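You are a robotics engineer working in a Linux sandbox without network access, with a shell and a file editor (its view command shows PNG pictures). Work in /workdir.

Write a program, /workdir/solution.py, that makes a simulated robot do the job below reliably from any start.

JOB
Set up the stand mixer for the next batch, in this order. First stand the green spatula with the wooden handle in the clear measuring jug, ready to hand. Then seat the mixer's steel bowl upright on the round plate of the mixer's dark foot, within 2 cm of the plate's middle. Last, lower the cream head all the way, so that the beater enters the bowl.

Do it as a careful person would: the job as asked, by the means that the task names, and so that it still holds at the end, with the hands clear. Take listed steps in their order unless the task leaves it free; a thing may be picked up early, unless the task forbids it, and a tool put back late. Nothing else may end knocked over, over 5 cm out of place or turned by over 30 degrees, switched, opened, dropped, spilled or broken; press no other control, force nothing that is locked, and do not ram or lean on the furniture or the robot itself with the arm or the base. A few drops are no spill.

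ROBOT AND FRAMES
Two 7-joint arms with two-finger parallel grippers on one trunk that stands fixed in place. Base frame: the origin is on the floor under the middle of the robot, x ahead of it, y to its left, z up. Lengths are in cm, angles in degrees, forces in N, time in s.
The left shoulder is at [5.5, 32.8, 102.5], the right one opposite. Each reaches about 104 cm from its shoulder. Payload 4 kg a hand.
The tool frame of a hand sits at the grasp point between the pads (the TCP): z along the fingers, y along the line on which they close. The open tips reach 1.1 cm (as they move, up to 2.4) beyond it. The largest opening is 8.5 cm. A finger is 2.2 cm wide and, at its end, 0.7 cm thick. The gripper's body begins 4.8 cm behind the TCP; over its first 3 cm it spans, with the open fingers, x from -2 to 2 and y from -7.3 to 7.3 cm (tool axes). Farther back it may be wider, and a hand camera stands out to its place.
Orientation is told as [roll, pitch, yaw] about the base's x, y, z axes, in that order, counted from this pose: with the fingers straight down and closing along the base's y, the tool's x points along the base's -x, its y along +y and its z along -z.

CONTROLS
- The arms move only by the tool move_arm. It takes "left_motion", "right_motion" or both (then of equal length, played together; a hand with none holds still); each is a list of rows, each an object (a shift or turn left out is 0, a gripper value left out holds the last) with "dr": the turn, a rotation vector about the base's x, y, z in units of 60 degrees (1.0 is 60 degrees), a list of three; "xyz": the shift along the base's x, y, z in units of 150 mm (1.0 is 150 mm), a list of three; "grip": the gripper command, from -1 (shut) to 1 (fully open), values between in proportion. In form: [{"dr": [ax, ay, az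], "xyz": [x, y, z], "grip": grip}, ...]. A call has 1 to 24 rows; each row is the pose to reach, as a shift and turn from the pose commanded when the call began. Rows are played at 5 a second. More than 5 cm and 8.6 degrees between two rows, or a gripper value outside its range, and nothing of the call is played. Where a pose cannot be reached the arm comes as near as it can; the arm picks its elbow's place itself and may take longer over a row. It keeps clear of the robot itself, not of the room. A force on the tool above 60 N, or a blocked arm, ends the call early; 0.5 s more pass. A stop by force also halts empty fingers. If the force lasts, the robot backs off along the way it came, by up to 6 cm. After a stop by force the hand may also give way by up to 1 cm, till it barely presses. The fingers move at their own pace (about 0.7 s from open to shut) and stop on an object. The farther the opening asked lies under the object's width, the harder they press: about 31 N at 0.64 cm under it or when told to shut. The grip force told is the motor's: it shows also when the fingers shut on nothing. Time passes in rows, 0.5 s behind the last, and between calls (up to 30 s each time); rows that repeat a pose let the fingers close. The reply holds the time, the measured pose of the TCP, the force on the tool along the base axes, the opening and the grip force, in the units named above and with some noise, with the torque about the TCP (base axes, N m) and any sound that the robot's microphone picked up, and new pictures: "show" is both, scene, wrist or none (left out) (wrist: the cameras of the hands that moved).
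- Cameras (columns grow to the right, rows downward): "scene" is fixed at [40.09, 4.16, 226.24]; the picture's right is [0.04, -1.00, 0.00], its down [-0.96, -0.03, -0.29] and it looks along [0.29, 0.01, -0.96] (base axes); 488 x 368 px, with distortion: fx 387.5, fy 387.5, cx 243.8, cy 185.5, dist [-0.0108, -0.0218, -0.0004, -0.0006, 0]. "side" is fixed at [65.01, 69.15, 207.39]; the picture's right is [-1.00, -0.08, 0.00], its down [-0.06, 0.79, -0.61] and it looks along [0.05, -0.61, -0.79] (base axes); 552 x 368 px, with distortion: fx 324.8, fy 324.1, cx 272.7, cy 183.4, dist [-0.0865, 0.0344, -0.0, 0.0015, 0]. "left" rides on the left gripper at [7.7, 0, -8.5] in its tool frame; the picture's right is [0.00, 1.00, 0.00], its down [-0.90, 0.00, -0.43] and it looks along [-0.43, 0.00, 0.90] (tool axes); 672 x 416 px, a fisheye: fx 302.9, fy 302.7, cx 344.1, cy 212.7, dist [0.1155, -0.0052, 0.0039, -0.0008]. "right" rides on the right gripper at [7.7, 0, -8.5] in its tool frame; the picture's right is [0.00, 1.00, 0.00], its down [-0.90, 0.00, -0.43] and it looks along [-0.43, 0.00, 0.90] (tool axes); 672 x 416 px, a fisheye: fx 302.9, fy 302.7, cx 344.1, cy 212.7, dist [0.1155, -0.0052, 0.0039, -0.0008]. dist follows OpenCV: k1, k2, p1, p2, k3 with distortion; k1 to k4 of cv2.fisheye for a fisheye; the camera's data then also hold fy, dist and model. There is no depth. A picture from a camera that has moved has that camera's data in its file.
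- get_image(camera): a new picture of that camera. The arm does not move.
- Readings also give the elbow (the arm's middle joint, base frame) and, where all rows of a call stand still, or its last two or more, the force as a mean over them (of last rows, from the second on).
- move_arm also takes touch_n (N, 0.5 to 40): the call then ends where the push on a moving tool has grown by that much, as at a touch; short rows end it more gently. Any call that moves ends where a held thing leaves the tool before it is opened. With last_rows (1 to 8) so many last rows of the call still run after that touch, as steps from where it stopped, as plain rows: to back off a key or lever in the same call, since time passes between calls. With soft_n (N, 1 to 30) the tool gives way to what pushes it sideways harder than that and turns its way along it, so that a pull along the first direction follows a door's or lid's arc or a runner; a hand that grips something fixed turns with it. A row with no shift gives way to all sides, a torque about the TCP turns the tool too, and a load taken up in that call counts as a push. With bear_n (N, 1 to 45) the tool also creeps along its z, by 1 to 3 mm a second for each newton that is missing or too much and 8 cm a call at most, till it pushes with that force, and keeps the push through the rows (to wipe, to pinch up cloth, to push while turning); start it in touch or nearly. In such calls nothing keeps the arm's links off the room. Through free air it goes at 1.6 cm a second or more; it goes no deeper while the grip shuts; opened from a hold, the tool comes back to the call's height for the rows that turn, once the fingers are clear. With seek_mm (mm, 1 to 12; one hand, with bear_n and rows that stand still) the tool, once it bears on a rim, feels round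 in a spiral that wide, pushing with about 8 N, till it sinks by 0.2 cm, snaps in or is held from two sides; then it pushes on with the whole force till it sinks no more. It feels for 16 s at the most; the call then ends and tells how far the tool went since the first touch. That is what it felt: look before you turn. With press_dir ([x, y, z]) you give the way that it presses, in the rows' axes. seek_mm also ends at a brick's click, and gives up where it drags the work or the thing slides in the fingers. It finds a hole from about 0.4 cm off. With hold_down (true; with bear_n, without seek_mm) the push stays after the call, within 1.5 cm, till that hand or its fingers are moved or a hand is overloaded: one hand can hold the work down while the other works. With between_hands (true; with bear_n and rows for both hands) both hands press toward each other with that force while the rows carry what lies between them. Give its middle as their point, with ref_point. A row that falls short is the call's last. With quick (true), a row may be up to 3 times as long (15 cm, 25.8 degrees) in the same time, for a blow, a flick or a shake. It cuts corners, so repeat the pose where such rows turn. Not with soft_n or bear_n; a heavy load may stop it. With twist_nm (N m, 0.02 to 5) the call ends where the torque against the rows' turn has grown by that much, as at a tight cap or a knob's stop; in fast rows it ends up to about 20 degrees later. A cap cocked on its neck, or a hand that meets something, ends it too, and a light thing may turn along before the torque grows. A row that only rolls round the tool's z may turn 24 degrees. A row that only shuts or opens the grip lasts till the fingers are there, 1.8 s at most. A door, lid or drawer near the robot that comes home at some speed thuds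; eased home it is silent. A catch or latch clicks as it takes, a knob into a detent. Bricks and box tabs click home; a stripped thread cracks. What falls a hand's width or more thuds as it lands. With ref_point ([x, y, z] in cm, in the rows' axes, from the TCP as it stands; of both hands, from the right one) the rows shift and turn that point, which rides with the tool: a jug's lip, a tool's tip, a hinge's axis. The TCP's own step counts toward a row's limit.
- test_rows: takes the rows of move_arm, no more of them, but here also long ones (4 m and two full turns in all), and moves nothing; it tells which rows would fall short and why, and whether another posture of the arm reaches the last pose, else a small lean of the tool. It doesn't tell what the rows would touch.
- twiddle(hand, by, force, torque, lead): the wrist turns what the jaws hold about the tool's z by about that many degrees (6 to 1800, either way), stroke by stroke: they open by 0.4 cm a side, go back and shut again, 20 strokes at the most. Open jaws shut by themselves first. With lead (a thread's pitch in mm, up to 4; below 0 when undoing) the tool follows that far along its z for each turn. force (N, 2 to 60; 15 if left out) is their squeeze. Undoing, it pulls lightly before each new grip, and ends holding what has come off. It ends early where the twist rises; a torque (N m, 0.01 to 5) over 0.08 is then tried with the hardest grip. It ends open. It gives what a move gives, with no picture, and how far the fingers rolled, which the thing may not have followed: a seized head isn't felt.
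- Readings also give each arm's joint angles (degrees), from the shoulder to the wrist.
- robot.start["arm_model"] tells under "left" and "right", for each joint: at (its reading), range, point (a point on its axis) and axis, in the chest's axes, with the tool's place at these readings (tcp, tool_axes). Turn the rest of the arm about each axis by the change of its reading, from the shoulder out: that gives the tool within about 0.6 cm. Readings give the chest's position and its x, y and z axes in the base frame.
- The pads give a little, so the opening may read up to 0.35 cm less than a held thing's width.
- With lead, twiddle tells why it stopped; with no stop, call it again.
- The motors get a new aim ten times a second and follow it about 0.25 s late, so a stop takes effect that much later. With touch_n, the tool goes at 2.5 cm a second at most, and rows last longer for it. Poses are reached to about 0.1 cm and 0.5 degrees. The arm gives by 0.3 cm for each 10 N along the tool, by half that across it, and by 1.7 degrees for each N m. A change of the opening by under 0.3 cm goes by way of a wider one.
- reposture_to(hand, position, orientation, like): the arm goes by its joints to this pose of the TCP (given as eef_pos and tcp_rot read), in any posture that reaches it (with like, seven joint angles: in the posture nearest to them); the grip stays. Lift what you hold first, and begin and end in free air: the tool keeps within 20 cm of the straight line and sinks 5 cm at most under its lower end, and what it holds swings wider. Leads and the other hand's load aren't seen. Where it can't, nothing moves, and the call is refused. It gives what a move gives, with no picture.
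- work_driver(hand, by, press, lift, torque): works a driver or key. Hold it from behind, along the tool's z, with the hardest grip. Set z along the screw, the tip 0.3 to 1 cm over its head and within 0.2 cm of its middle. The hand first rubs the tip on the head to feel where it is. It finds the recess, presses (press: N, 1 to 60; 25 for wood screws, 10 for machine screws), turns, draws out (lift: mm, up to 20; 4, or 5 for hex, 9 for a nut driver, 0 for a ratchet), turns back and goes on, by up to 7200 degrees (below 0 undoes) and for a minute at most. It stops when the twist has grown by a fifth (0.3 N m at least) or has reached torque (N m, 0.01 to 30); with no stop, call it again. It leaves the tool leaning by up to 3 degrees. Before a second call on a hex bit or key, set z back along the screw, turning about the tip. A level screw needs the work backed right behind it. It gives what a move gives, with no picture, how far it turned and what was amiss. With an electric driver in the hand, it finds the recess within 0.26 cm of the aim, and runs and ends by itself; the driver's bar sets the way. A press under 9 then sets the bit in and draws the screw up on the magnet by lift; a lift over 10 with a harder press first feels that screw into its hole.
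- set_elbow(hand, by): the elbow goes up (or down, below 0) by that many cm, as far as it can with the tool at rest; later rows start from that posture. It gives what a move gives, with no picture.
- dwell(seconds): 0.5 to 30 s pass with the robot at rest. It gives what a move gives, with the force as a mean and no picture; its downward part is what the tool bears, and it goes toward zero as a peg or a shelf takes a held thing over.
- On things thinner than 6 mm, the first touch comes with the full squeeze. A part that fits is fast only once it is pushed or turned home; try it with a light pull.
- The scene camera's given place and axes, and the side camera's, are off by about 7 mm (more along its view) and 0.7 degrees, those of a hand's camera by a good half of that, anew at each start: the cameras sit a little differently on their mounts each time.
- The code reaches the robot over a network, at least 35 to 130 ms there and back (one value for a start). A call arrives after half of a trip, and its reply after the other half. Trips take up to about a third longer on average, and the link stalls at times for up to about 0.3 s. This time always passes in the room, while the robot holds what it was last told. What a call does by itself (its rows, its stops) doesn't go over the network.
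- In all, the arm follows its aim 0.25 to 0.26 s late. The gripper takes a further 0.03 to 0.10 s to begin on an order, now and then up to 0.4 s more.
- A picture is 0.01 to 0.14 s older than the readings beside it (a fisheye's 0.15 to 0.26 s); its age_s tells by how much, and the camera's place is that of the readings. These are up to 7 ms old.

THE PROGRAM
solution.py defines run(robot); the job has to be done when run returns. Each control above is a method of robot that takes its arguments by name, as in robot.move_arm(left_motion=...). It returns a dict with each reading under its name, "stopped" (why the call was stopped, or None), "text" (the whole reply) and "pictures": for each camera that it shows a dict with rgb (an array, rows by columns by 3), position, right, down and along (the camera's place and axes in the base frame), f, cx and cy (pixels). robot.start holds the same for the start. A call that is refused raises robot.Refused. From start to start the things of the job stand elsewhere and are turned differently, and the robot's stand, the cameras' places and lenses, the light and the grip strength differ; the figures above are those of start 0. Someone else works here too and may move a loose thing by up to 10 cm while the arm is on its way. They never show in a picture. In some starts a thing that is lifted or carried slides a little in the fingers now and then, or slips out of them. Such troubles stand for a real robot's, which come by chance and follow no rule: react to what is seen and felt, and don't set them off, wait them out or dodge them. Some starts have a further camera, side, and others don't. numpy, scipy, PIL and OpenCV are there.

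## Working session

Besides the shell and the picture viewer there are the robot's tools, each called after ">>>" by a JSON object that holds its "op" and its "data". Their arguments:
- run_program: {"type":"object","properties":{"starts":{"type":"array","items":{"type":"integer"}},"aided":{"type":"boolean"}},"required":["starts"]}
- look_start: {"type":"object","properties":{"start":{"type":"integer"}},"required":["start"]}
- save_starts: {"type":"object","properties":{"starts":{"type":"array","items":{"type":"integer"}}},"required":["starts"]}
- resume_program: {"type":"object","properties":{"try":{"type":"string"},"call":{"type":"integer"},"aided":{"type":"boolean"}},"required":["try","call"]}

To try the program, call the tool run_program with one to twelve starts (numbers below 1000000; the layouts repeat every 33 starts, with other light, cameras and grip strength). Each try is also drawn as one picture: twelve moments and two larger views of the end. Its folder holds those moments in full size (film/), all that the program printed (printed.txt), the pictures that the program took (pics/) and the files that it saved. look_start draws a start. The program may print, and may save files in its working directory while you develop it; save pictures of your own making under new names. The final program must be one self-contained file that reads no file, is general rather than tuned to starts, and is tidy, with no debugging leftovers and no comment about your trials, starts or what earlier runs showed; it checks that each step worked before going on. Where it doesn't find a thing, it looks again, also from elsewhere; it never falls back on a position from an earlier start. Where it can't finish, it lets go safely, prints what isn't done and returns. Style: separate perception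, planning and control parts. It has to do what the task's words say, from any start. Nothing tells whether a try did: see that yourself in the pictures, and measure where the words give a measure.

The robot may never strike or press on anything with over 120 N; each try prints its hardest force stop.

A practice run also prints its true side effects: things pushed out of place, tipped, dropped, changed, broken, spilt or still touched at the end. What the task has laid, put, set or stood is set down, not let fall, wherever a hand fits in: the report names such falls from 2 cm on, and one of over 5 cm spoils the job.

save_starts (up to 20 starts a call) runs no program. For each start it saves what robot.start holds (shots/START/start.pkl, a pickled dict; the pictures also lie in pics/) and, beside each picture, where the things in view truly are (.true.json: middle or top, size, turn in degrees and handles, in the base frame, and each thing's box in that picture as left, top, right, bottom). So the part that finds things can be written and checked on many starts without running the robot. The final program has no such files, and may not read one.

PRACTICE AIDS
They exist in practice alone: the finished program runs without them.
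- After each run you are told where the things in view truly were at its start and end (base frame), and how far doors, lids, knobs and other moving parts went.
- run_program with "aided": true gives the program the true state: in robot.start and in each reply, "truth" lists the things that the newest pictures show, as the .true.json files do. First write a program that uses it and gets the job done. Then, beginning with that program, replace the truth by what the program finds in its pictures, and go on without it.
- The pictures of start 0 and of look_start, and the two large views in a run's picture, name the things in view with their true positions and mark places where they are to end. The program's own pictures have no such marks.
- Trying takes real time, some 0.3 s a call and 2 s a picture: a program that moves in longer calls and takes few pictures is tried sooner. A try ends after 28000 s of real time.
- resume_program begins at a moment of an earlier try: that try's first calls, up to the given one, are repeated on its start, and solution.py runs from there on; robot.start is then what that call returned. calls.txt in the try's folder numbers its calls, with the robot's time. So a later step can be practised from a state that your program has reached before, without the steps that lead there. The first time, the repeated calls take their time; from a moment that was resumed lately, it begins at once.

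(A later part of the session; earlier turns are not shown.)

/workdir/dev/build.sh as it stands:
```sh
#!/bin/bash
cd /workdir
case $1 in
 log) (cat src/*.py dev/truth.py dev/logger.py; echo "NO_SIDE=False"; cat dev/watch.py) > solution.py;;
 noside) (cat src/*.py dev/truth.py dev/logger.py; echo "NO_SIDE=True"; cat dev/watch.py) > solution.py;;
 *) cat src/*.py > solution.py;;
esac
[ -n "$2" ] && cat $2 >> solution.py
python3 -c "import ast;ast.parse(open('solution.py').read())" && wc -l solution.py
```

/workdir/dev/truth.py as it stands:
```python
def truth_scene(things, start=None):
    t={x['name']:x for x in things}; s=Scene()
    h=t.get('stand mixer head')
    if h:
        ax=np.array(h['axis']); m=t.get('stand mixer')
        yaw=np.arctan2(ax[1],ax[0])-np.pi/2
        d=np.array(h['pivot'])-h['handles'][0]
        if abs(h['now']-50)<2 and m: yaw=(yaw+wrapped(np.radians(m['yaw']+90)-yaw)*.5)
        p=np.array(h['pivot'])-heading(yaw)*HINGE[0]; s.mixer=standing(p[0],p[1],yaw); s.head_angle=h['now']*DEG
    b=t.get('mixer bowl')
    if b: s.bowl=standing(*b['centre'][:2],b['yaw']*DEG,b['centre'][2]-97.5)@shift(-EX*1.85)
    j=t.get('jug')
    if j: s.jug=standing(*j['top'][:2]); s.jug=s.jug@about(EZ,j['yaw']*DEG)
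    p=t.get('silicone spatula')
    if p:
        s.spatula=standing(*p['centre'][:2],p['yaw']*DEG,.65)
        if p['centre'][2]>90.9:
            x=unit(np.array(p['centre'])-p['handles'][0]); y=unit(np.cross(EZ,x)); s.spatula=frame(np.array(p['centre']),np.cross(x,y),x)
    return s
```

```bash
cd /workdir; cat src/70_job.py
```

```text
# ======================================================================================
# The job
# ======================================================================================

WIDTHS = {"spatula": (0.9, 3.0), "bowl": (0.15, 2.4)}       # openings at which a hand holds the thing
SEAT_TOLERANCE = 1.7
HEAD_TOLERANCE = 1.5 * DEG
BOWL_STAGE = 9      # how far the bowl is carried between two looks
PATIENCE = 4
ATTEMPTS = 25


@dataclass
class Hold:
    """A thing in a hand."""
    hand: Hand
    name: str
    held: np.ndarray        # its pose in the tool frame
    gripped: np.ndarray     # the same when the fingers closed on it
    posture: np.ndarray     # the arm's posture then
    home: np.ndarray        # a pose in which it can be set down

    @property
    def pose(self):
        return self.hand.tool @ self.held

    @property
    def steep(self):
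        return self.pose[2, 2] < np.cos(15 * DEG)

    @property
    def sunk(self):
        """How far it has slid down its own z axis in the fingers."""
        return inv(self.held)[2, 3] - inv(self.gripped)[2, 3]

    @property
    def firm(self):
        least, most = WIDTHS[self.name]
        return least < self.hand.opening < most


class Worker:
    """Moving, looking and holding: what the steps of the job are made of."""

    def __init__(self, robot):
        self.rig, self.eyes = Rig(robot), Eyes()
        self.hold = None
        self.focus = self.eyes.focus(self.rig.first_views())
        self.parked = set()
        self.dead_ends = {name: [] for name in HANDS}
        self.poor_views = []
        self.jug_berth = JUG_HANDLE

    @property
    def scene(self):
        scene = replace(self.eyes.scene(), jug_berth=self.jug_berth)
        return replace(scene, **{self.hold.name: self.hold.pose}) if self.hold else scene

    # ---- getting about

    def planner(self, hand, reserved=None):
        """A planner for this hand; it keeps clear of what the other is to do by the `reserved` plan."""
        other = self.rig.other(hand)
        coming = [other.arm.balls(q, PINCH) + [0, 0, 0, 3] for q in reserved.postures[::4]] if reserved else []
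        return Planner(hand.arm, hand.posture, self.scene, self.rig.shoulders, np.vstack([other.balls] + coming),
                       self.dead_ends[hand.name])

    def travel(self, hand, posture):
        """Take the arm through free air to a posture; returns whether there was a way."""
        planner, hold = self.planner(hand), self.hold
        if hold and hold.hand is hand:
            space = planner.space(hand.opening, placed(hold.held, LOADS[hold.name]), **{hold.name: None})
            route = plan_route(space, hand.posture, posture, planner.landing_risk)
        else:
            route = plan_route(planner.space(hand.opening), hand.posture, posture)
        if route is None:
            self.dead_ends[hand.name].append(posture)
            return False
        self.parked.discard(hand.name)
        hand.travel(route)
        return True

    def go(self, hand, planning, reserved=None):
        """Take the hand to the first pose of the plan that `planning` makes with its planner."""
        for _ in range(3):
            plan = planning(self.planner(hand, reserved))
            if plan and self.travel(hand, plan.postures[0]):
                return
        raise Trouble(f"the {hand.name} arm can't get to where it is needed")

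    def park(self, *hands):
        """Take the hands out of the way, to where their cameras see the workplace."""
        for hand in hands:
            if hand.name not in self.parked:
                self.go(hand, lambda planner: planner.overview(self.focus))
                self.parked.add(hand.name)

    def best_hand(self, name, cost):
        """The hand for which `cost`, given its planner, is least."""
        costs = [cost(self.planner(hand)) for hand in self.rig.hands]
        if np.isinf(min(costs)):
            self.make_room()
            raise Trouble(f"neither hand can get at the {name}")
        return self.rig.hands[np.argmin(costs)]

    def make_room(self):
        """For want of any other way, the next try may go nearer to the jug."""
        self.jug_berth = max(self.jug_berth - 1.7, JUG_RADIUS + 1)

    def home_in(self, hand, planning, observe):
        """Look and correct the hand's pose above its work till nothing changes any more; returns the plan."""
        corrected = False
        for _ in range(8):
            observe()
            plan = planning(self.planner(hand), stay=True)
            if plan is None:
                self.go(hand, planning)
                corrected = False
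                continue
            move, rotvec = difference(hand.tool, plan.poses["above"])
            print("  home %.2f" % plan.cost, move, rotvec / DEG)
            hand.glide([plan.poses["above"]])
            if corrected and norm(move) < 0.6 and norm(rotvec) < 4 * DEG:
                return plan
            corrected = True
        raise Trouble("what is seen keeps changing")

    # ---- looking

    def look(self, *hands, fixed=False):
        if self.hold:
            self.eyes.put(self.hold.name, self.hold.pose)
        return self.rig.look(*hands, fixed=fixed)

    def track(self, name, views):
        if not self.eyes.track(name, views):
            raise Trouble(f"the {name} doesn't show where it is expected")

    def locate(self, *names):
        """Make sure where these things are, looking from more and more places if need be."""
        free = [hand for hand in self.rig.hands if not (self.hold and self.hold.hand is hand)]
        views = []
        for aside in (0, -35, 35):
            target = self.focus + heading(bearing(self.focus) + np.pi / 2) * aside
            for hand in free:
                if aside:
                    self.go(hand, lambda planner: planner.overview(target, -aside / 4))
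                else:
                    self.park(hand)
            views += self.look(*free, fixed=not aside)
            names = [name for name in names if not self.eyes.find(name, views)]
            if not names:
                return views
        raise Trouble(f"the {' and the '.join(names)} can't be found")

    def peer(self, hand, name, target, distance, elevation, reserved=None):
        """New views, with this hand's camera near the target and away from where it has seen poorly."""
        self.go(hand, lambda planner: planner.close_view(name, target, distance, elevation, self.poor_views), reserved)
        return self.look(*self.rig.hands, fixed=True)

    def nearer_hand(self, place):
        return min(self.rig.hands, key=lambda hand: apart(hand.arm.shoulder, place))

    # ---- holding

    @staticmethod
    def reach_around(hand, name, plan):
        if abs(plan.opening - hand.opening) > 0.4:
            hand.grip(plan.opening)
        touched = hand.feel([plan.poses["grasp"]], touch=4)
        if touched and norm(origin(hand.tool) - origin(plan.poses["grasp"])) > 0.6:
            hand.glide([plan.poses["above"]], touch=None)
            raise Trouble(f"the fingers met something on their way to the {name}")

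    def pick_up(self, hand, name, planning):
        self.park(self.rig.other(hand))
        hand.grip(PINCH)
        self.go(hand, planning)
        plan = self.home_in(hand, planning, lambda: self.track(name, self.look(hand)))
        place = origin(getattr(self.scene, name))
        self.reach_around(hand, name, plan)
        if not self.eyes.track(name, self.look(hand)) or apart(origin(getattr(self.scene, name)), place) > 1:
            hand.feel([plan.poses["above"]], touch=5)
            raise Trouble(f"the {name} is no longer where it was")
        hand.grip(0)
        home = getattr(self.scene, name)
        self.hold = Hold(hand, name, inv(hand.tool) @ home, inv(hand.tool) @ home, hand.posture, home)
        self.check_grip()
        hand.glide([shift(EZ * (2.5 if name == "bowl" else SPATULA_LIFT)) @ hand.tool], touch=20)

    def check_grip(self, views=None):
        """Make sure that the thing is still in the fingers and, given views, see how it lies there."""
        hold = self.hold
        if not hold.firm:
            raise Trouble(f"the {hold.name} isn't in the fingers")
        if views:
            pose = self.eyes.in_hand(hold.name, hold.pose, hold.hand.tool, views)
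            if pose is None:
                self.put_down(f"it doesn't show how the {hold.name} lies in the fingers")
            hold.held = inv(hold.hand.tool) @ pose

    def let_go(self, opening=PINCH, clear=None):
        hold, self.hold = self.hold, None
        self.eyes.put(hold.name, hold.pose)
        hold.hand.grip(opening)
        hold.hand.glide([shift(EZ * 2.5) @ hold.hand.tool @ shift(-EZ * 5) if clear is None else clear])

    def take_back(self):
        """Bring the held thing back over its home."""
        hold = self.hold
        for _ in range(3):
            plan = self.planner(hold.hand).put_back(hold.name, hold.held, hold.gripped, hold.home)
            if plan is None or self.travel(hold.hand, plan.postures[0]):
                return

    def put_down(self, why):
        """Set the held thing down where it is safe, to be picked up anew."""
        hold = self.hold
        if hold.name != "bowl" or hold.steep or off_centre(hold.pose, self.scene.mixer) > NEAR_PLATE:
            self.take_back()
        drop = underside(hold.pose, LOADS[hold.name]) - WORKTOP + 3
        hold.hand.feel([shift(-EZ * drop) @ hold.hand.tool], touch=4)
        self.let_go()
        raise Trouble(why)

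    def recover(self):
        """A hand that has lost its load, or missed it, opens and draws back."""
        if self.hold and not self.hold.firm:
            hand, pose = self.hold.hand, self.hold.pose
            self.eyes.put(self.hold.name, standing(*origin(pose)[:2], yaw_of(pose)))
            self.hold = None
            hand.grip(PINCH)
            hand.feel([shift(EZ * 2.5) @ hand.tool @ shift(-EZ * 5)], touch=5)


class Job(Worker):
    """The steps of the job. Each begins by looking, so it can be taken up again after any trouble."""

    def __init__(self, robot):
        super().__init__(robot)
        self.steps = {"find the things": self.survey,
                      "stand the spatula in the jug": self.stand_spatula,
                      "seat the bowl on the plate": self.seat_bowl,
                      "lower the head": self.lower_head}
        self.done = set()

    def carry_on(self):
        self.recover()
        for step in self.steps.values():
            if step not in self.done:
                step()
                self.done.add(step)
                self.jug_berth = JUG_HANDLE

    def give_up(self):
        with suppress(Trouble):
            self.recover()
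            if self.hold:
                self.put_down("")
        for hand in self.rig.hands:
            with suppress(Trouble):
                self.park(hand)
        print("Not done:", "; ".join(task for task, step in self.steps.items() if step not in self.done))

    def survey(self):
        views = self.locate("mixer", "bowl")
        self.focus = origin(self.scene.mixer) + EZ * 10
        self.eyes.map_room(views)
        self.find_jug(views)

    def find_jug(self, far_views):
        """The clear jug shows well only from near and above, so each likely place gets a close look."""
        for place in self.eyes.jug_places(far_views):
            hand = self.rig.other(self.hold.hand) if self.hold else self.nearer_hand(place)
            if not self.hold:
                self.park(self.rig.other(hand))
            if self.eyes.spot_jug(self.peer(hand, "jug", place + EZ * 4, 34, 65 * DEG), place):
                return
        raise Trouble("the jug can't be found")

    # ---- spatula

    def spatula_stands(self):
        self.eyes.track("jug", self.locate("spatula"))
        return stands_in(self.scene.spatula, self.scene.jug)

    def stand_spatula(self):
        if not self.hold:
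            if self.spatula_stands():
                return
            self.take_spatula()
        self.lower_spatula(self.hold.hand, self.rig.other(self.hold.hand))
        if not self.spatula_stands():
            raise Trouble("the spatula doesn't stand in the jug")

    def take_spatula(self):
        def cost(planner):
            pick = planner.spatula_pick()
            stand = pick and planner.spatula_stand(inv(pick.poses["grasp"]) @ planner.scene.spatula)
            return cost_of(pick) + (0 if stand else 10)
        hand = self.best_hand("spatula", cost)
        self.pick_up(hand, "spatula", Planner.spatula_pick)
        self.check_grip(self.look(hand))

    def lay_spatula_aside(self, hand):
        plan = self.planner(hand).spatula_draw_in(self.hold.held)
        if plan:
            hand.glide([plan.poses["aside"]])
            self.hold = replace(self.hold, gripped=self.hold.held, home=plan.poses["down"] @ self.hold.held)
        self.put_down("the spatula can't be stood in the jug with this grip")

    def watch_jug(self, watcher, reserved):
        for _ in range(3):
            target = origin(self.scene.jug) + EZ * 7
            if self.eyes.track("jug", self.peer(watcher, "jug", target, 42, 65 * DEG, reserved)):
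                return
            self.poor_views.append(carry(watcher.tool, LENS))
        self.find_jug(self.locate())
        raise Trouble("the jug had to be found anew")

    def jug_stays(self, watcher, views):
        """Whether the jug is still in its place. When view after view is too poor, touch has to tell."""
        if len(self.poor_views) >= PATIENCE or self.eyes.stays("jug", views):
            return True
        self.poor_views.append(carry(watcher.tool, LENS))
        return False

    def lower_spatula(self, hand, watcher):
        """The holding hand can't see the jug under it, so the other one watches."""
        def planning(planner, stay=False):
            return planner.spatula_stand(self.hold.held, stay)

        def observe():
            views = self.look(watcher, hand, fixed=True)
            self.check_grip(views)
            if not self.jug_stays(watcher, views):
                self.take_back()
                raise Trouble("the jug doesn't show under the spatula")
        plan = self.planner(hand).spatula_carry(self.hold.held) or planning(self.planner(hand))
        if plan is None:
            self.lay_spatula_aside(hand)
        self.watch_jug(watcher, plan)
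        plan = self.planner(hand).spatula_carry(self.hold.held)
        if plan:
            hand.glide(plan.stretch("way 0", "above"), touch=None)
        else:
            self.go(hand, planning)
        plan = self.home_in(hand, planning, observe)
        hand.feel([shift(-EZ * 1.5) @ plan.poses["down"]], touch=3)
        short = origin(hand.tool) - origin(plan.poses["down"])
        print("  tip", short)
        if short[2] > 1.2 or not self.jug_stays(watcher, self.look(watcher, fixed=True)):
            hand.glide([plan.poses["above"]], touch=None)
            self.take_back()
            raise Trouble("the blade isn't seen and felt to be on the jug's floor")
        offset = shift(short + EZ * 0.15)
        hand.feel([offset @ plan.poses["leant"]], touch=3)
        self.let_go(PINCH + 1.5, offset @ plan.poses["clear"])

    # ---- bowl

    def bowl_is_seated(self):
        self.locate("mixer", "bowl")
        return is_seated(self.scene.bowl, self.scene.mixer, SEAT_TOLERANCE)

    def take_bowl(self):
        bowl = self.scene.bowl
        if off_centre(bowl, self.scene.mixer) > NEAR_PLATE:
            views = self.peer(self.nearer_hand(origin(bowl)), "bowl", carry(bowl, EZ * BOWL_HEIGHT), 28, 85 * DEG)
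            self.track("bowl", views)
            self.eyes.see_bowl_handle(views)
        hand = self.best_hand("bowl", lambda planner: cost_of(planner.bowl_pick()))
        self.pick_up(hand, "bowl", Planner.bowl_pick)

    def seat_bowl(self):
        if not self.hold:
            if self.bowl_is_seated():
                return
            self.take_bowl()
        hand = self.hold.hand
        plan = self.bring_bowl(hand)
        touched = hand.feel([shift(-EZ * 1.5) @ plan.poses["seated"]], touch=4)
        short = origin(hand.tool) - origin(plan.poses["seated"])
        print("  seat", touched, short)
        if not touched or short[2] > 1.2:
            hand.glide([plan.poses["over"]], touch=None)
            raise Trouble("the bowl didn't come to rest on the plate")
        self.let_go()
        self.eyes.track("bowl", self.look(hand))
        if not self.bowl_is_seated():
            raise Trouble("the bowl isn't in the plate's middle")

    def bring_bowl(self, hand):
        """Carry the bowl, stage by stage, to just over the plate's middle; returns the plan for setting it down."""
        righted = False
        for _ in range(14):
            views = self.look(*self.rig.hands, fixed=True)
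            self.check_grip(views)
            self.track("mixer", views)
            hold = self.hold
            if hold.steep or (hold.sunk > 1.5 and off_centre(hold.pose, self.scene.mixer) > 2 * NEAR_PLATE):
                self.put_down("the bowl has slid in the fingers")
            plan = self.planner(hand).bowl_seat(hold.held, righting=0 if righted else 1)
            if plan is None:
                self.make_room()
                self.dead_ends[hand.name].append(hold.posture)
                self.put_down("the bowl can't be brought to the plate with this grip")
            if "way 0" in plan.poses:
                way = plan.stretch("way 0", "way 12")
                near = apart(origin(np.array(way) @ hold.held), origin(hold.pose)) < BOWL_STAGE
                hand.glide(way[:near.cumprod().sum() + 1], touch=None, pace=0.5)
                continue
            correction = norm(origin(plan.poses["over"]) - origin(hand.tool))
            hand.glide([plan.poses["over"]])
            if righted and correction < 0.5:
                return plan
            righted = True
        raise Trouble("the bowl keeps sliding in the fingers")

    # ---- head

    def lower_head(self):
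        self.eyes.see_head(self.locate("mixer"))
        if self.scene.head_angle > HEAD_TOLERANCE:
            self.pull_head(self.best_hand("head", lambda planner: cost_of(planner.head_pull())))
        self.park(*self.rig.hands)
        self.eyes.see_head(self.look(*self.rig.hands, fixed=True))
        if self.scene.head_angle > HEAD_TOLERANCE:
            raise Trouble("the head isn't all the way down")

    def pull_head(self, hand):
        def observe():
            views = self.look(*self.rig.hands, fixed=True)
            self.track("mixer", views)
            if self.eyes.track("bowl", views) and not is_seated(self.scene.bowl, self.scene.mixer, 2.0):
                self.done.discard(self.seat_bowl)
                raise Trouble("the bowl has left the plate's middle")
        self.park(self.rig.other(hand))
        hand.grip(NARROW)
        self.go(hand, Planner.head_pull)
        plan = self.home_in(hand, Planner.head_pull, observe)
        self.reach_around(hand, "head's bar", plan)
        try:
            hand.grip(0)
            if not 0.6 < hand.opening < 1.8:
                raise Trouble("the head's bar isn't in the fingers")
            stopped = hand.feel(plan.stretch("arc 0", "beyond"), touch=15)
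            print("  head", stopped, origin(hand.tool) - origin(plan.poses["arc 9"]))
        finally:
            hand.grip(NARROW)
            hand.feel([hand.tool @ shift(-EZ * 8)], touch=10)
            self.eyes.see_head(self.look(*self.rig.hands, fixed=True))


def run(robot):
    job = Job(robot)
    for _ in range(ATTEMPTS):
        try:
            job.carry_on()
        except Trouble as trouble:
            print(f"Trouble: {trouble}.")
        else:
            print("Done: the spatula stands in the jug, the bowl is on the plate and the head is down.")
            return
    job.give_up()
```

```bash
cd /workdir; dev/build.sh log; cat dev/det.sh; cat dev/watch.py | head -80
```

```text
2336 solution.py
#!/bin/bash
sed 's/move_arm stopped: stopped in row \([0-9]*\) (\([a-z]*\) hand): the force on the tool changed by as much.*/touch row \1 \2/; s/  */ /g; s/\[ /[/g' $1/detail.txt | cut -c1-170

# ---------------- dev: log what the real Eyes see (and, in aided runs, their error)
def _err(e,n):
    if not LOG.truth: return ''
    sc=truth_scene(list(LOG.truth.values())); a,b=getattr(e.scene(),n,None),getattr(sc,n,None)
    if a is None or b is None: return ''
    d=origin(a)-origin(b)
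    if n=='bowl': d=carry(a,vec(1.85,0,7.5))-carry(b,vec(1.85,0,7.5))
    ang=abs(wrapped(yaw_of(a)-yaw_of(b)))/DEG if n!='jug' and abs(a[2,0])<.8 else 0
    return f'err {d} {ang:.1f}deg'+(' <<<<<<' if norm(d)>1.2 or ang>12 else '')
def _watch(meth):
    f=getattr(Eyes,meth)
    def g(self,*a):
        views=next(x for x in a if isinstance(x,list)); name=a[0] if isinstance(a[0],str) else {'see_bowl_handle':'bowl','map_room':'bag','spot_jug':'jug'}.get(meth,'')
        LOG.note(meth+' '+name,views,args=[x for x in a if x is not views],belief=(self.belief.poses,self.belief.covariance,self.belief.head_angle),edge=self.edge)
        old=self.belief.poses.get(name); self.last=0; t=time.process_time()
        r=f(self,*a); new=self.belief.poses.get(name); out=''
        if new is not None: out=f'{origin(new)} yaw {yaw_of(new)/DEG:.0f} tilt {np.arccos(min(abs(new[2,2]),1))/DEG:.0f}'
        if old is not None and new is not None and norm(origin(new)-origin(old))>1: out+=f' shifted {origin(new)-origin(old)}'
        if meth=='see_head': out=f'{self.belief.head_angle/DEG:.1f}'
        if meth=='jug_places': out=str(np.array(r)[:,:2]).replace('\n','')
        print(f'  {meth} {name} v{views[0].number}+{len(views)} {r if isinstance(r,(bool,np.bool_)) else ""} s{self.last:.2f} {time.process_time()-t:.1f}s {out} {_err(self,name) if name else ""}')
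        return r
    setattr(Eyes,meth,g)
for _m in ('find','track','map_room','jug_places','see_bowl_handle','in_hand','see_head','stays','spot_jug'): _watch(_m)
_follow,_accept=Eyes.follow,Eyes.accept
def _f(self,*a): r=_follow(self,*a); self.last=r[1]; return r
def _a(self,n,f,s): self.last=s; return _accept(self,n,f,s)
Eyes.follow,Eyes.accept=_f,_a
import os as _os
if NO_SIDE:
    _init=Rig.__init__
    def _i(self,robot): _init(self,robot); self.fixed_cameras=['scene']
    Rig.__init__=_i
```

>>> {"op": "run_program", "data": {"starts": [20,12,7,14,36,1,53,45], "aided": true}}

```text
start 20: the program ran to its end; ended at 425 s after 294 calls; force stops 0; side effects: none; picture: runs/020_start20/film.png
truly, at the start (base frame, cm): silicone spatula middle [56.3, -40.8, 90.6], turned -110.0 degrees; jug top [87.9, -31.3, 90.4], turned -168.0 degrees; mixer bowl middle [58.4, 23.2, 97.5], turned 0.0 degrees; stand mixer middle [86.5, 6.8, 101.2], turned -173.0 degrees; stand mixer head middle [87.6, -2.7, 126.2], turned to 49.9 degrees (shut 0.0, open 50.0); dial middle [64.7, 56.0, 94.8], turned to 0.0 degrees (shut 0.0, open 355.0); kitchen timer middle [64.7, 56.0, 91.7], turned -90.0 degrees
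truly, at the end (base frame, cm): silicone spatula middle [94.7, -29.5, 102.5], turned -162.0 degrees; jug top [89.9, -31.0, 90.4], turned -161.0 degrees; mixer bowl middle [86.6, 13.1, 101.6], turned -24.0 degrees; stand mixer middle [86.5, 6.8, 101.2], turned -173.0 degrees; stand mixer head middle [86.6, 5.7, 118.6], turned to -0.0 degrees (shut 0.0, open 50.0)
truly, parts that move: stand mixer head turns from 0 (shut) to 50 (open) degrees: 49.9 at the start, -0 to 49.9 on the way, -0 at the end; dial turns from 0 (shut) to 355 (open) degrees: 0 at the start, 0 to 0 on the way, 0 at the end; stand mixer beater turns from 0 (shut) to 180 (open) degrees: 0 at the start, 0 to 0 on the way, 0 at the end; stand mixer speed dial turns from 0 (shut) to 120 (open) degrees: 0 at the start, 0 to 0 on the way, 0 at the end; right dry goods cupboard sliding door slides from 0 (shut) to 440 (open) mm: 0 at the start, 0 to 0 on the way, 0 at the end
   [45] move_arm stopped: stopped in row 2 (right hand): the held thing left the tool; the commanded pose is now the measured one
Trouble: the right arm stopped: stopped in row 2 (right hand): the held thing left the tool; the commanded pose is now the measured one.
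   [75] move_arm stopped: stopped in row 20 (right hand): the held thing left the tool; the commanded pose is now the measured one
Trouble: the right arm stopped: stopped in row 20 (right hand): the held thing left the tool; the commanded pose is now the measured one.
Trouble: neither hand can get at the spatula.
Trouble: neither hand can get at the spatula.
Trouble: the fingers met something on their way to the spatula.
Trouble: the spatula can't be stood in the jug with this grip.
Done: the spatula stands in the jug, the bowl is on the plate and the head is down.
== end call 294 t=425 cpu=103 pictures 144

start 12: the program ran to its end; ended at 940 s after 609 calls; force stops 0; side effects: mixer bowl tipped; picture: runs/020_start12/film.png
truly, at the start (base frame, cm): silicone spatula middle [58.6, -8.1, 90.6], turned -75.0 degrees; jug top [71.6, -34.3, 90.4], turned -143.0 degrees; mixer bowl middle [65.6, 30.1, 97.5], turned 0.0 degrees; stand mixer middle [83.0, -1.6, 101.2], turned -5.0 degrees; stand mixer head middle [83.8, 8.0, 126.2], turned to 49.9 degrees (shut 0.0, open 50.0); measuring jug middle [70.4, -35.2, 97.2], turned -143.0 degrees
truly, at the end (base frame, cm): silicone spatula middle [74.2, -37.7, 102.7], turned 127.0 degrees; jug top [71.5, -34.2, 90.4], turned -143.0 degrees; mixer bowl middle [61.5, 26.3, 97.1], turned -8.0 degrees; stand mixer middle [83.0, -1.6, 101.2], turned -5.0 degrees; stand mixer head middle [83.8, 8.0, 126.2], turned to 49.9 degrees (shut 0.0, open 50.0)
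truly, parts that move: stand mixer head turns from 0 (shut) to 50 (open) degrees: 49.9 at the start, 49.9 to 49.9 on the way, 49.9 at the end; top deck oven temperature dial turns from 0 (shut) to 270 (open) degrees: 0 at the start, 0 to 0 on the way, 0 at the end; dial turns from 0 (shut) to 355 (open) degrees: 0 at the start, 0 to 0 on the way, 0 at the end; stand mixer beater turns from 0 (shut) to 180 (open) degrees: 0 at the start, 0 to 0 on the way, 0 at the end; right dry goods cupboard sliding door slides from 0 (shut) to 440 (open) mm: 0 at the start, 0 to 0 on the way, 0 at the end
Trouble: it doesn't show how the bowl lies in the fingers.
Trouble: the bowl can't be found.
Trouble: the bowl can't be found.
Trouble: the bowl can't be found.
Trouble: the bowl can't be found.
Trouble: the bowl can't be found.
Trouble: the bowl can't be found.
Trouble: the bowl can't be found.
Trouble: the bowl can't be found.
Trouble: the bowl can't be found.
Trouble: the bowl can't be found.
Trouble: the bowl can't be found.
Trouble: the bowl can't be found.
Trouble: the bowl can't be found.
Trouble: the bowl can't be found.
Trouble: the bowl can't be found.
Trouble: the bowl can't be found.
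Trouble: the bowl can't be found.
Trouble: the bowl can't be found.
Trouble: the bowl can't be found.
Trouble: the bowl can't be found.
Trouble: the bowl can't be found.
Trouble: the bowl can't be found.
Trouble: the bowl can't be found.
Trouble: the bowl can't be found.
Not done: seat the bowl on the plate; lower the head
== end call 609 t=940 cpu=224 pictures 250

start 7: the program ran to its end; ended at 395 s after 267 calls; force stops 0; side effects: none; picture: runs/020_start7/film.png
truly, at the start (base frame, cm): silicone spatula middle [49.3, -3.7, 90.6], turned 77.0 degrees; jug top [57.5, -27.7, 90.4], turned -166.0 degrees; mixer bowl middle [74.4, 34.0, 97.5], turned 0.0 degrees; stand mixer middle [74.2, 1.3, 101.2], turned 1.0 degrees; stand mixer head middle [73.9, 10.9, 126.2], turned to 49.9 degrees (shut 0.0, open 50.0); measuring jug middle [56.1, -28.0, 97.2], turned -166.0 degrees
truly, at the end (base frame, cm): silicone spatula middle [58.0, -32.0, 102.7], turned 95.0 degrees; jug top [57.5, -27.7, 90.4], turned -166.0 degrees; mixer bowl middle [75.2, -6.0, 101.6], turned -15.0 degrees; stand mixer middle [74.2, 1.3, 101.2], turned 1.0 degrees; stand mixer head middle [74.1, 2.4, 118.6], turned to -0.0 degrees (shut 0.0, open 50.0); measuring jug middle [56.1, -28.0, 97.2], turned -166.0 degrees
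truly, parts that move: stand mixer head turns from 0 (shut) to 50 (open) degrees: 49.9 at the start, -0 to 49.9 on the way, -0 at the end; stand mixer speed dial turns from 0 (shut) to 120 (open) degrees: 0 at the start, 0 to 0 on the way, 0 at the end; stand mixer beater turns from 0 (shut) to 180 (open) degrees: 0 at the start, 0 to 0 on the way, 0 at the end; right dry goods cupboard sliding door slides from 0 (shut) to 440 (open) mm: 0 at the start, 0 to 0 on the way, 0 at the end; dial turns from 0 (shut) to 355 (open) degrees: 0 at the start, 0 to 0 on the way, 0 at the end
Trouble: the spatula is no longer where it was.
Trouble: the spatula is no longer where it was.
Trouble: the spatula can't be stood in the jug with this grip.
Done: the spatula stands in the jug, the bowl is on the plate and the head is down.
== end call 267 t=394 cpu=85 pictures 133

start 14: the program ran to its end; ended at 464 s after 309 calls; force stops 0; side effects: none; picture: runs/020_start14/film.png
truly, at the start (base frame, cm): silicone spatula middle [57.8, -1.0, 90.6], turned 95.0 degrees; jug top [61.4, -29.1, 90.4], turned -97.0 degrees; mixer bowl middle [88.3, 33.7, 97.5], turned 0.0 degrees; stand mixer middle [84.7, 5.0, 101.2], turned -90.0 degrees; stand mixer head middle [94.3, 5.0, 126.2], turned to 50.0 degrees (shut 0.0, open 50.0); measuring jug middle [61.2, -30.6, 97.2], turned -97.0 degrees
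truly, at the end (base frame, cm): silicone spatula middle [64.3, -32.4, 102.8], turned 133.0 degrees; jug top [61.4, -29.0, 90.4], turned -97.0 degrees; mixer bowl middle [78.3, 4.0, 101.6], turned -65.0 degrees; stand mixer middle [84.7, 5.0, 101.2], turned -90.0 degrees; stand mixer head middle [85.8, 5.0, 118.6], turned to -0.0 degrees (shut 0.0, open 50.0); measuring jug middle [61.2, -30.5, 97.2], turned -97.0 degrees
truly, parts that move: stand mixer head turns from 0 (shut) to 50 (open) degrees: 50 at the start, -0 to 50 on the way, -0 at the end; dial turns from 0 (shut) to 355 (open) degrees: 0 at the start, 0 to 0 on the way, 0 at the end; stand mixer beater turns from 0 (shut) to 180 (open) degrees: 0 at the start, 0 to 0 on the way, 0 at the end; stand mixer speed dial turns from 0 (shut) to 120 (open) degrees: 0 at the start, 0 to 0 on the way, 0 at the end; right dry goods cupboard sliding door slides from 0 (shut) to 440 (open) mm: 0 at the start, 0 to 0 on the way, 0 at the end
Trouble: the spatula can't be stood in the jug with this grip.
Trouble: the spatula can't be stood in the jug with this grip.
Trouble: the spatula isn't in the fingers.
Trouble: the spatula can't be stood in the jug with this grip.
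Trouble: the bowl has slid in the fingers.
Done: the spatula stands in the jug, the bowl is on the plate and the head is down.
== end call 309 t=463 cpu=97 pictures 146

start 36: the program ran to its end; ended at 242 s after 174 calls; force stops 0; side effects: none; picture: runs/020_start36/film.png
truly, at the start (base frame, cm): silicone spatula middle [48.7, -13.8, 90.6], turned -65.0 degrees; jug top [76.8, -30.8, 90.4], turned 149.0 degrees; mixer bowl middle [81.3, 30.7, 97.5], turned 0.0 degrees; stand mixer middle [82.2, 2.9, 101.2], turned -85.0 degrees; stand mixer head middle [91.8, 3.8, 126.2], turned to 49.9 degrees (shut 0.0, open 50.0); measuring jug middle [75.6, -30.0, 97.2], turned 149.0 degrees; dial middle [64.7, 61.0, 94.8], turned to 0.0 degrees (shut 0.0, open 355.0); kitchen timer middle [64.7, 61.0, 91.7], turned -90.0 degrees
truly, at the end (base frame, cm): silicone spatula middle [79.5, -27.4, 102.7], turned -121.0 degrees; jug top [76.8, -30.8, 90.4], turned 149.0 degrees; mixer bowl middle [75.7, 1.7, 101.6], turned -55.0 degrees; stand mixer middle [82.2, 2.9, 101.2], turned -85.0 degrees; stand mixer head middle [83.3, 3.0, 118.6], turned to -0.0 degrees (shut 0.0, open 50.0)
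truly, parts that move: stand mixer head turns from 0 (shut) to 50 (open) degrees: 49.9 at the start, -0 to 49.9 on the way, -0 at the end; dial turns from 0 (shut) to 355 (open) degrees: 0 at the start, 0 to 0 on the way, 0 at the end; stand mixer beater turns from 0 (shut) to 180 (open) degrees: 0 at the start, 0 to 0 on the way, 0 at the end; stand mixer speed dial turns from 0 (shut) to 120 (open) degrees: 0 at the start, 0 to 0 on the way, 0 at the end; right dry goods cupboard sliding door slides from 0 (shut) to 440 (open) mm: 0 at the start, 0 to 0 on the way, 0 at the end
Done: the spatula stands in the jug, the bowl is on the plate and the head is down.
== end call 174 t=242 cpu=61 pictures 95

start 1: the program ran to its end; ended at 261 s after 177 calls; force stops 0; side effects: none; picture: runs/020_start1/film.png
truly, at the start (base frame, cm): silicone spatula middle [52.0, -15.5, 90.6], turned 92.0 degrees; jug top [80.7, -21.7, 90.4], turned 3.0 degrees; mixer bowl middle [66.5, 27.0, 97.5], turned 0.0 degrees; stand mixer middle [79.7, 0.0, 101.2], turned -90.0 degrees; stand mixer head middle [89.3, 0.0, 126.2], turned to 50.0 degrees (shut 0.0, open 50.0); dial middle [64.7, 61.0, 94.8], turned to 0.0 degrees (shut 0.0, open 355.0); kitchen timer middle [64.7, 61.0, 91.7], turned -90.0 degrees
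truly, at the end (base frame, cm): silicone spatula middle [84.5, -23.7, 102.7], turned 156.0 degrees; jug top [80.6, -21.7, 90.4], turned 3.0 degrees; mixer bowl middle [73.3, -0.6, 101.6], turned -47.0 degrees; stand mixer middle [79.7, 0.0, 101.2], turned -90.0 degrees; stand mixer head middle [80.8, 0.0, 118.6], turned to -0.0 degrees (shut 0.0, open 50.0)
truly, parts that move: stand mixer head turns from 0 (shut) to 50 (open) degrees: 50 at the start, -0 to 50 on the way, -0 at the end; dial turns from 0 (shut) to 355 (open) degrees: 0 at the start, 0 to 0 on the way, 0 at the end; stand mixer beater turns from 0 (shut) to 180 (open) degrees: 0 at the start, 0 to 0 on the way, 0 at the end; stand mixer speed dial turns from 0 (shut) to 120 (open) degrees: 0 at the start, 0 to 0 on the way, 0 at the end; right dry goods cupboard sliding door slides from 0 (shut) to 440 (open) mm: 0 at the start, 0 to 0 on the way, 0 at the end
Done: the spatula stands in the jug, the bowl is on the plate and the head is down.
== end call 177 t=260 cpu=60 pictures 95

start 53: the program ran to its end; ended at 328 s after 218 calls; force stops 0; side effects: none; picture: runs/020_start53/film.png
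truly, at the start (base frame, cm): silicone spatula middle [56.3, -40.8, 90.6], turned -110.0 degrees; jug top [87.9, -31.3, 90.4], turned -168.0 degrees; mixer bowl middle [58.4, 23.2, 97.5], turned 0.0 degrees; stand mixer middle [86.5, 6.8, 101.2], turned -173.0 degrees; stand mixer head middle [87.6, -2.7, 126.2], turned to 49.9 degrees (shut 0.0, open 50.0); dial middle [64.7, 56.0, 94.8], turned to 0.0 degrees (shut 0.0, open 355.0); kitchen timer middle [64.7, 56.0, 91.7], turned -90.0 degrees
truly, at the end (base frame, cm): silicone spatula middle [91.4, -28.6, 102.6], turned -142.0 degrees; jug top [87.8, -31.3, 90.4], turned -168.0 degrees; mixer bowl middle [86.5, 13.6, 101.6], turned -2.0 degrees; stand mixer middle [86.5, 6.8, 101.2], turned -173.0 degrees; stand mixer head middle [86.6, 5.7, 118.6], turned to -0.0 degrees (shut 0.0, open 50.0)
truly, parts that move: stand mixer head turns from 0 (shut) to 50 (open) degrees: 49.9 at the start, -0 to 49.9 on the way, -0 at the end; dial turns from 0 (shut) to 355 (open) degrees: 0 at the start, 0 to 0 on the way, 0 at the end; top deck oven temperature dial turns from 0 (shut) to 270 (open) degrees: 0 at the start, 0 to 0 on the way, 0 at the end; stand mixer speed dial turns from 0 (shut) to 120 (open) degrees: 0 at the start, 0 to 0 on the way, 0 at the end; right dry goods cupboard sliding door slides from 0 (shut) to 440 (open) mm: 0 at the start, 0 to 0 on the way, 0 at the end; stand mixer beater turns from 0 (shut) to 180 (open) degrees: 0 at the start, 0 to 0 on the way, 0 at the end
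Trouble: the bowl has slid in the fingers.
Done: the spatula stands in the jug, the bowl is on the plate and the head is down.
== end call 218 t=327 cpu=67 pictures 114

start 45: the program ran to its end; ended at 320 s after 232 calls; force stops 0; side effects: none; picture: runs/020_start45/film.png
truly, at the start (base frame, cm): silicone spatula middle [58.6, -8.1, 90.6], turned -75.0 degrees; jug top [71.6, -34.3, 90.4], turned -143.0 degrees; mixer bowl middle [65.6, 30.1, 97.5], turned 0.0 degrees; stand mixer middle [83.0, -1.6, 101.2], turned -5.0 degrees; stand mixer head middle [83.8, 8.0, 126.2], turned to 49.9 degrees (shut 0.0, open 50.0); measuring jug middle [70.4, -35.2, 97.2], turned -143.0 degrees
truly, at the end (base frame, cm): silicone spatula middle [74.2, -37.9, 102.7], turned 122.0 degrees; jug top [71.6, -34.3, 90.4], turned -143.0 degrees; mixer bowl middle [83.6, -8.4, 101.6], turned 4.0 degrees; stand mixer middle [83.0, -1.6, 101.2], turned -5.0 degrees; stand mixer head middle [83.1, -0.5, 118.6], turned to -0.0 degrees (shut 0.0, open 50.0)
truly, parts that move: stand mixer head turns from 0 (shut) to 50 (open) degrees: 49.9 at the start, -0 to 49.9 on the way, -0 at the end; stand mixer beater turns from 0 (shut) to 180 (open) degrees: 0 at the start, 0 to 0 on the way, 0 at the end; right dry goods cupboard sliding door slides from 0 (shut) to 440 (open) mm: 0 at the start, 0 to 0 on the way, 0 at the end; dial turns from 0 (shut) to 355 (open) degrees: 0 at the start, 0 to 0 on the way, 0 at the end; stand mixer speed dial turns from 0 (shut) to 120 (open) degrees: 0 at the start, 0 to 0 on the way, 0 at the end
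Trouble: the bowl can't be brought to the plate with this grip.
Done: the spatula stands in the jug, the bowl is on the plate and the head is down.
== end call 232 t=319 cpu=72 pictures 122
```

```bash
cd /workdir; for r in runs/020_start*; do cp $r/log.pkl data/$(basename $r).pkl; done; dev/det.sh runs/020_start12 | head -130 | tail -75
```

```text
Trouble: the bowl can't be found.
== seat_bowl call 166 t=258 cpu=56
 find mixer v74+4 True s0.55 1.2s [82.36 -8.38 89.87] yaw 85 tilt 0 err [-0.02 0.24 -0.13] 0.3deg
 find bowl v74+4 False s0.03 1.1s [62.66 32.25 96.85] yaw 1 tilt 3 err [2.93 5.56 7.26] 8.8deg <<<<<<
 find bowl v74+6 False s0.05 1.7s [62.66 32.25 96.85] yaw 1 tilt 3 err [2.93 5.56 7.26] 8.8deg <<<<<<
 find bowl v74+8 False s0.06 2.3s [62.66 32.25 96.85] yaw 1 tilt 3 err [2.93 5.56 7.26] 8.8deg <<<<<<
Trouble: the bowl can't be found.
== seat_bowl call 185 t=286 cpu=64
 find mixer v82+4 True s0.56 1.3s [82.36 -8.36 89.87] yaw 85 tilt 0 err [-0.02 0.26 -0.13] 0.2deg
 find bowl v82+4 False s0.07 1.1s [62.66 32.25 96.85] yaw 1 tilt 3 err [2.93 5.56 7.26] 8.8deg <<<<<<
 find bowl v82+6 False s0.06 1.6s [62.66 32.25 96.85] yaw 1 tilt 3 err [2.93 5.56 7.26] 8.8deg <<<<<<
 find bowl v82+8 False s0.07 2.3s [62.66 32.25 96.85] yaw 1 tilt 3 err [2.93 5.56 7.26] 8.8deg <<<<<<
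Trouble: the bowl can't be found.
== seat_bowl call 206 t=320 cpu=71
 find mixer v90+4 True s0.56 1.3s [82.36 -8.35 89.87] yaw 85 tilt 0 err [-0.03 0.27 -0.13] 0.2deg
 find bowl v90+4 False s0.06 1.2s [62.66 32.25 96.85] yaw 1 tilt 3 err [2.93 5.56 7.26] 8.8deg <<<<<<
 find bowl v90+6 False s0.04 1.7s [62.66 32.25 96.85] yaw 1 tilt 3 err [2.93 5.56 7.26] 8.8deg <<<<<<
 find bowl v90+8 False s0.06 2.5s [62.66 32.25 96.85] yaw 1 tilt 3 err [2.93 5.56 7.26] 8.8deg <<<<<<
Trouble: the bowl can't be found.
== seat_bowl call 226 t=351 cpu=79
 find mixer v98+4 True s0.56 1.3s [82.38 -8.36 89.87] yaw 85 tilt 0 err [-0.01 0.26 -0.13] 0.2deg
 find bowl v98+4 False s0.04 1.2s [62.66 32.25 96.85] yaw 1 tilt 3 err [2.93 5.56 7.26] 8.8deg <<<<<<
 find bowl v98+6 False s0.06 1.8s [62.66 32.25 96.85] yaw 1 tilt 3 err [2.93 5.56 7.26] 8.8deg <<<<<<
 find bowl v98+8 False s0.06 2.3s [62.66 32.25 96.85] yaw 1 tilt 3 err [2.93 5.56 7.26] 8.8deg <<<<<<
Trouble: the bowl can't be found.
== seat_bowl call 246 t=382 cpu=86
 find mixer v106+4 True s0.56 1.2s [82.37 -8.36 89.87] yaw 85 tilt 0 err [-0.01 0.26 -0.13] 0.2deg
 find bowl v106+4 False s0.05 1.2s [62.66 32.25 96.85] yaw 1 tilt 3 err [2.93 5.56 7.26] 8.8deg <<<<<<
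 find bowl v106+6 False s0.04 1.7s [62.66 32.25 96.85] yaw 1 tilt 3 err [2.93 5.56 7.26] 8.8deg <<<<<<
 find bowl v106+8 False s0.06 2.3s [62.66 32.25 96.85] yaw 1 tilt 3 err [2.93 5.56 7.26] 8.8deg <<<<<<
Trouble: the bowl can't be found.
== seat_bowl call 266 t=412 cpu=94
 find mixer v114+4 True s0.56 1.3s [82.38 -8.35 89.87] yaw 85 tilt 0 err [-0.01 0.27 -0.13] 0.2deg
 find bowl v114+4 False s0.05 1.2s [62.66 32.25 96.85] yaw 1 tilt 3 err [2.93 5.56 7.26] 8.8deg <<<<<<
 find bowl v114+6 False s0.04 1.7s [62.66 32.25 96.85] yaw 1 tilt 3 err [2.93 5.56 7.26] 8.8deg <<<<<<
 find bowl v114+8 False s0.06 2.3s [62.66 32.25 96.85] yaw 1 tilt 3 err [2.93 5.56 7.26] 8.8deg <<<<<<
Trouble: the bowl can't be found.
== seat_bowl call 286 t=442 cpu=101
 find mixer v122+4 True s0.56 1.2s [82.37 -8.34 89.87] yaw 85 tilt 0 err [-0.02 0.28 -0.13] 0.2deg
 find bowl v122+4 False s0.06 1.2s [62.66 32.25 96.85] yaw 1 tilt 3 err [2.93 5.56 7.26] 8.8deg <<<<<<
 find bowl v122+6 False s0.05 1.7s [62.66 32.25 96.85] yaw 1 tilt 3 err [2.93 5.56 7.26] 8.8deg <<<<<<
 find bowl v122+8 False s0.06 2.2s [62.66 32.25 96.85] yaw 1 tilt 3 err [2.93 5.56 7.26] 8.8deg <<<<<<
Trouble: the bowl can't be found.
== seat_bowl call 306 t=473 cpu=109
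 find mixer v130+4 True s0.56 1.3s [82.38 -8.34 89.88] yaw 85 tilt 0 err [-0.01 0.28 -0.12] 0.2deg
 find bowl v130+4 False s0.07 1.2s [62.66 32.25 96.85] yaw 1 tilt 3 err [2.93 5.56 7.26] 8.8deg <<<<<<
 find bowl v130+6 False s0.05 1.7s [62.66 32.25 96.85] yaw 1 tilt 3 err [2.93 5.56 7.26] 8.8deg <<<<<<
 find bowl v130+8 False s0.06 2.3s [62.66 32.25 96.85] yaw 1 tilt 3 err [2.93 5.56 7.26] 8.8deg <<<<<<
Trouble: the bowl can't be found.
== seat_bowl call 326 t=503 cpu=116
 find mixer v138+4 True s0.56 1.2s [82.38 -8.33 89.88] yaw 85 tilt 0 err [-0.01 0.29 -0.12] 0.2deg
 find bowl v138+4 False s0.03 1.1s [62.66 32.25 96.85] yaw 1 tilt 3 err [2.93 5.56 7.26] 8.8deg <<<<<<
 find bowl v138+6 False s0.05 1.7s [62.66 32.25 96.85] yaw 1 tilt 3 err [2.93 5.56 7.26] 8.8deg <<<<<<
 find bowl v138+8 False s0.06 2.3s [62.66 32.25 96.85] yaw 1 tilt 3 err [2.93 5.56 7.26] 8.8deg <<<<<<
Trouble: the bowl can't be found.
== seat_bowl call 346 t=533 cpu=124
 find mixer v146+4 True s0.56 1.2s [82.36 -8.33 89.88] yaw 85 tilt 0 err [-0.03 0.29 -0.12] 0.2deg
 find bowl v146+4 False s0.03 1.2s [62.66 32.25 96.85] yaw 1 tilt 3 err [2.93 5.56 7.26] 8.8deg <<<<<<
 find bowl v146+6 False s0.04 2.6s [62.66 32.25 96.85] yaw 1 tilt 3 err [2.93 5.56 7.26] 8.8deg <<<<<<
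 find bowl v146+8 False s0.05 2.3s [62.66 32.25 96.85] yaw 1 tilt 3 err [2.93 5.56 7.26] 8.8deg <<<<<<
Trouble: the bowl can't be found.
== seat_bowl call 366 t=565 cpu=132
 find mixer v154+4 True s0.56 1.3s [82.37 -8.33 89.88] yaw 85 tilt 0 err [-0.02 0.29 -0.12] 0.2deg
 find bowl v154+4 False s0.05 1.2s [62.66 32.25 96.85] yaw 1 tilt 3 err [2.93 5.56 7.26] 8.8deg <<<<<<
 find bowl v154+6 False s0.04 1.7s [62.66 32.25 96.85] yaw 1 tilt 3 err [2.93 5.56 7.26] 8.8deg <<<<<<
 find bowl v154+8 False s0.05 2.3s [62.66 32.25 96.85] yaw 1 tilt 3 err [2.93 5.56 7.26] 8.8deg <<<<<<
Trouble: the bowl can't be found.
== seat_bowl call 386 t=595 cpu=140
 find mixer v162+4 True s0.56 1.2s [82.37 -8.33 89.88] yaw 85 tilt 0 err [-0.02 0.29 -0.12] 0.2deg
 find bowl v162+4 False s0.04 1.1s [62.66 32.25 96.85] yaw 1 tilt 3 err [2.93 5.56 7.26] 8.8deg <<<<<<
 find bowl v162+6 False s0.04 1.7s [62.66 32.25 96.85] yaw 1 tilt 3 err [2.93 5.56 7.26] 8.8deg <<<<<<
 find bowl v162+8 False s0.06 2.3s [62.66 32.25 96.85] yaw 1 tilt 3 err [2.93 5.56 7.26] 8.8deg <<<<<<
Trouble: the bowl can't be found.
== seat_bowl call 406 t=626 cpu=147
 find mixer v170+4 True s0.56 1.3s [82.36 -8.35 89.88] yaw 85 tilt 0 err [-0.03 0.27 -0.12] 0.2deg
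```

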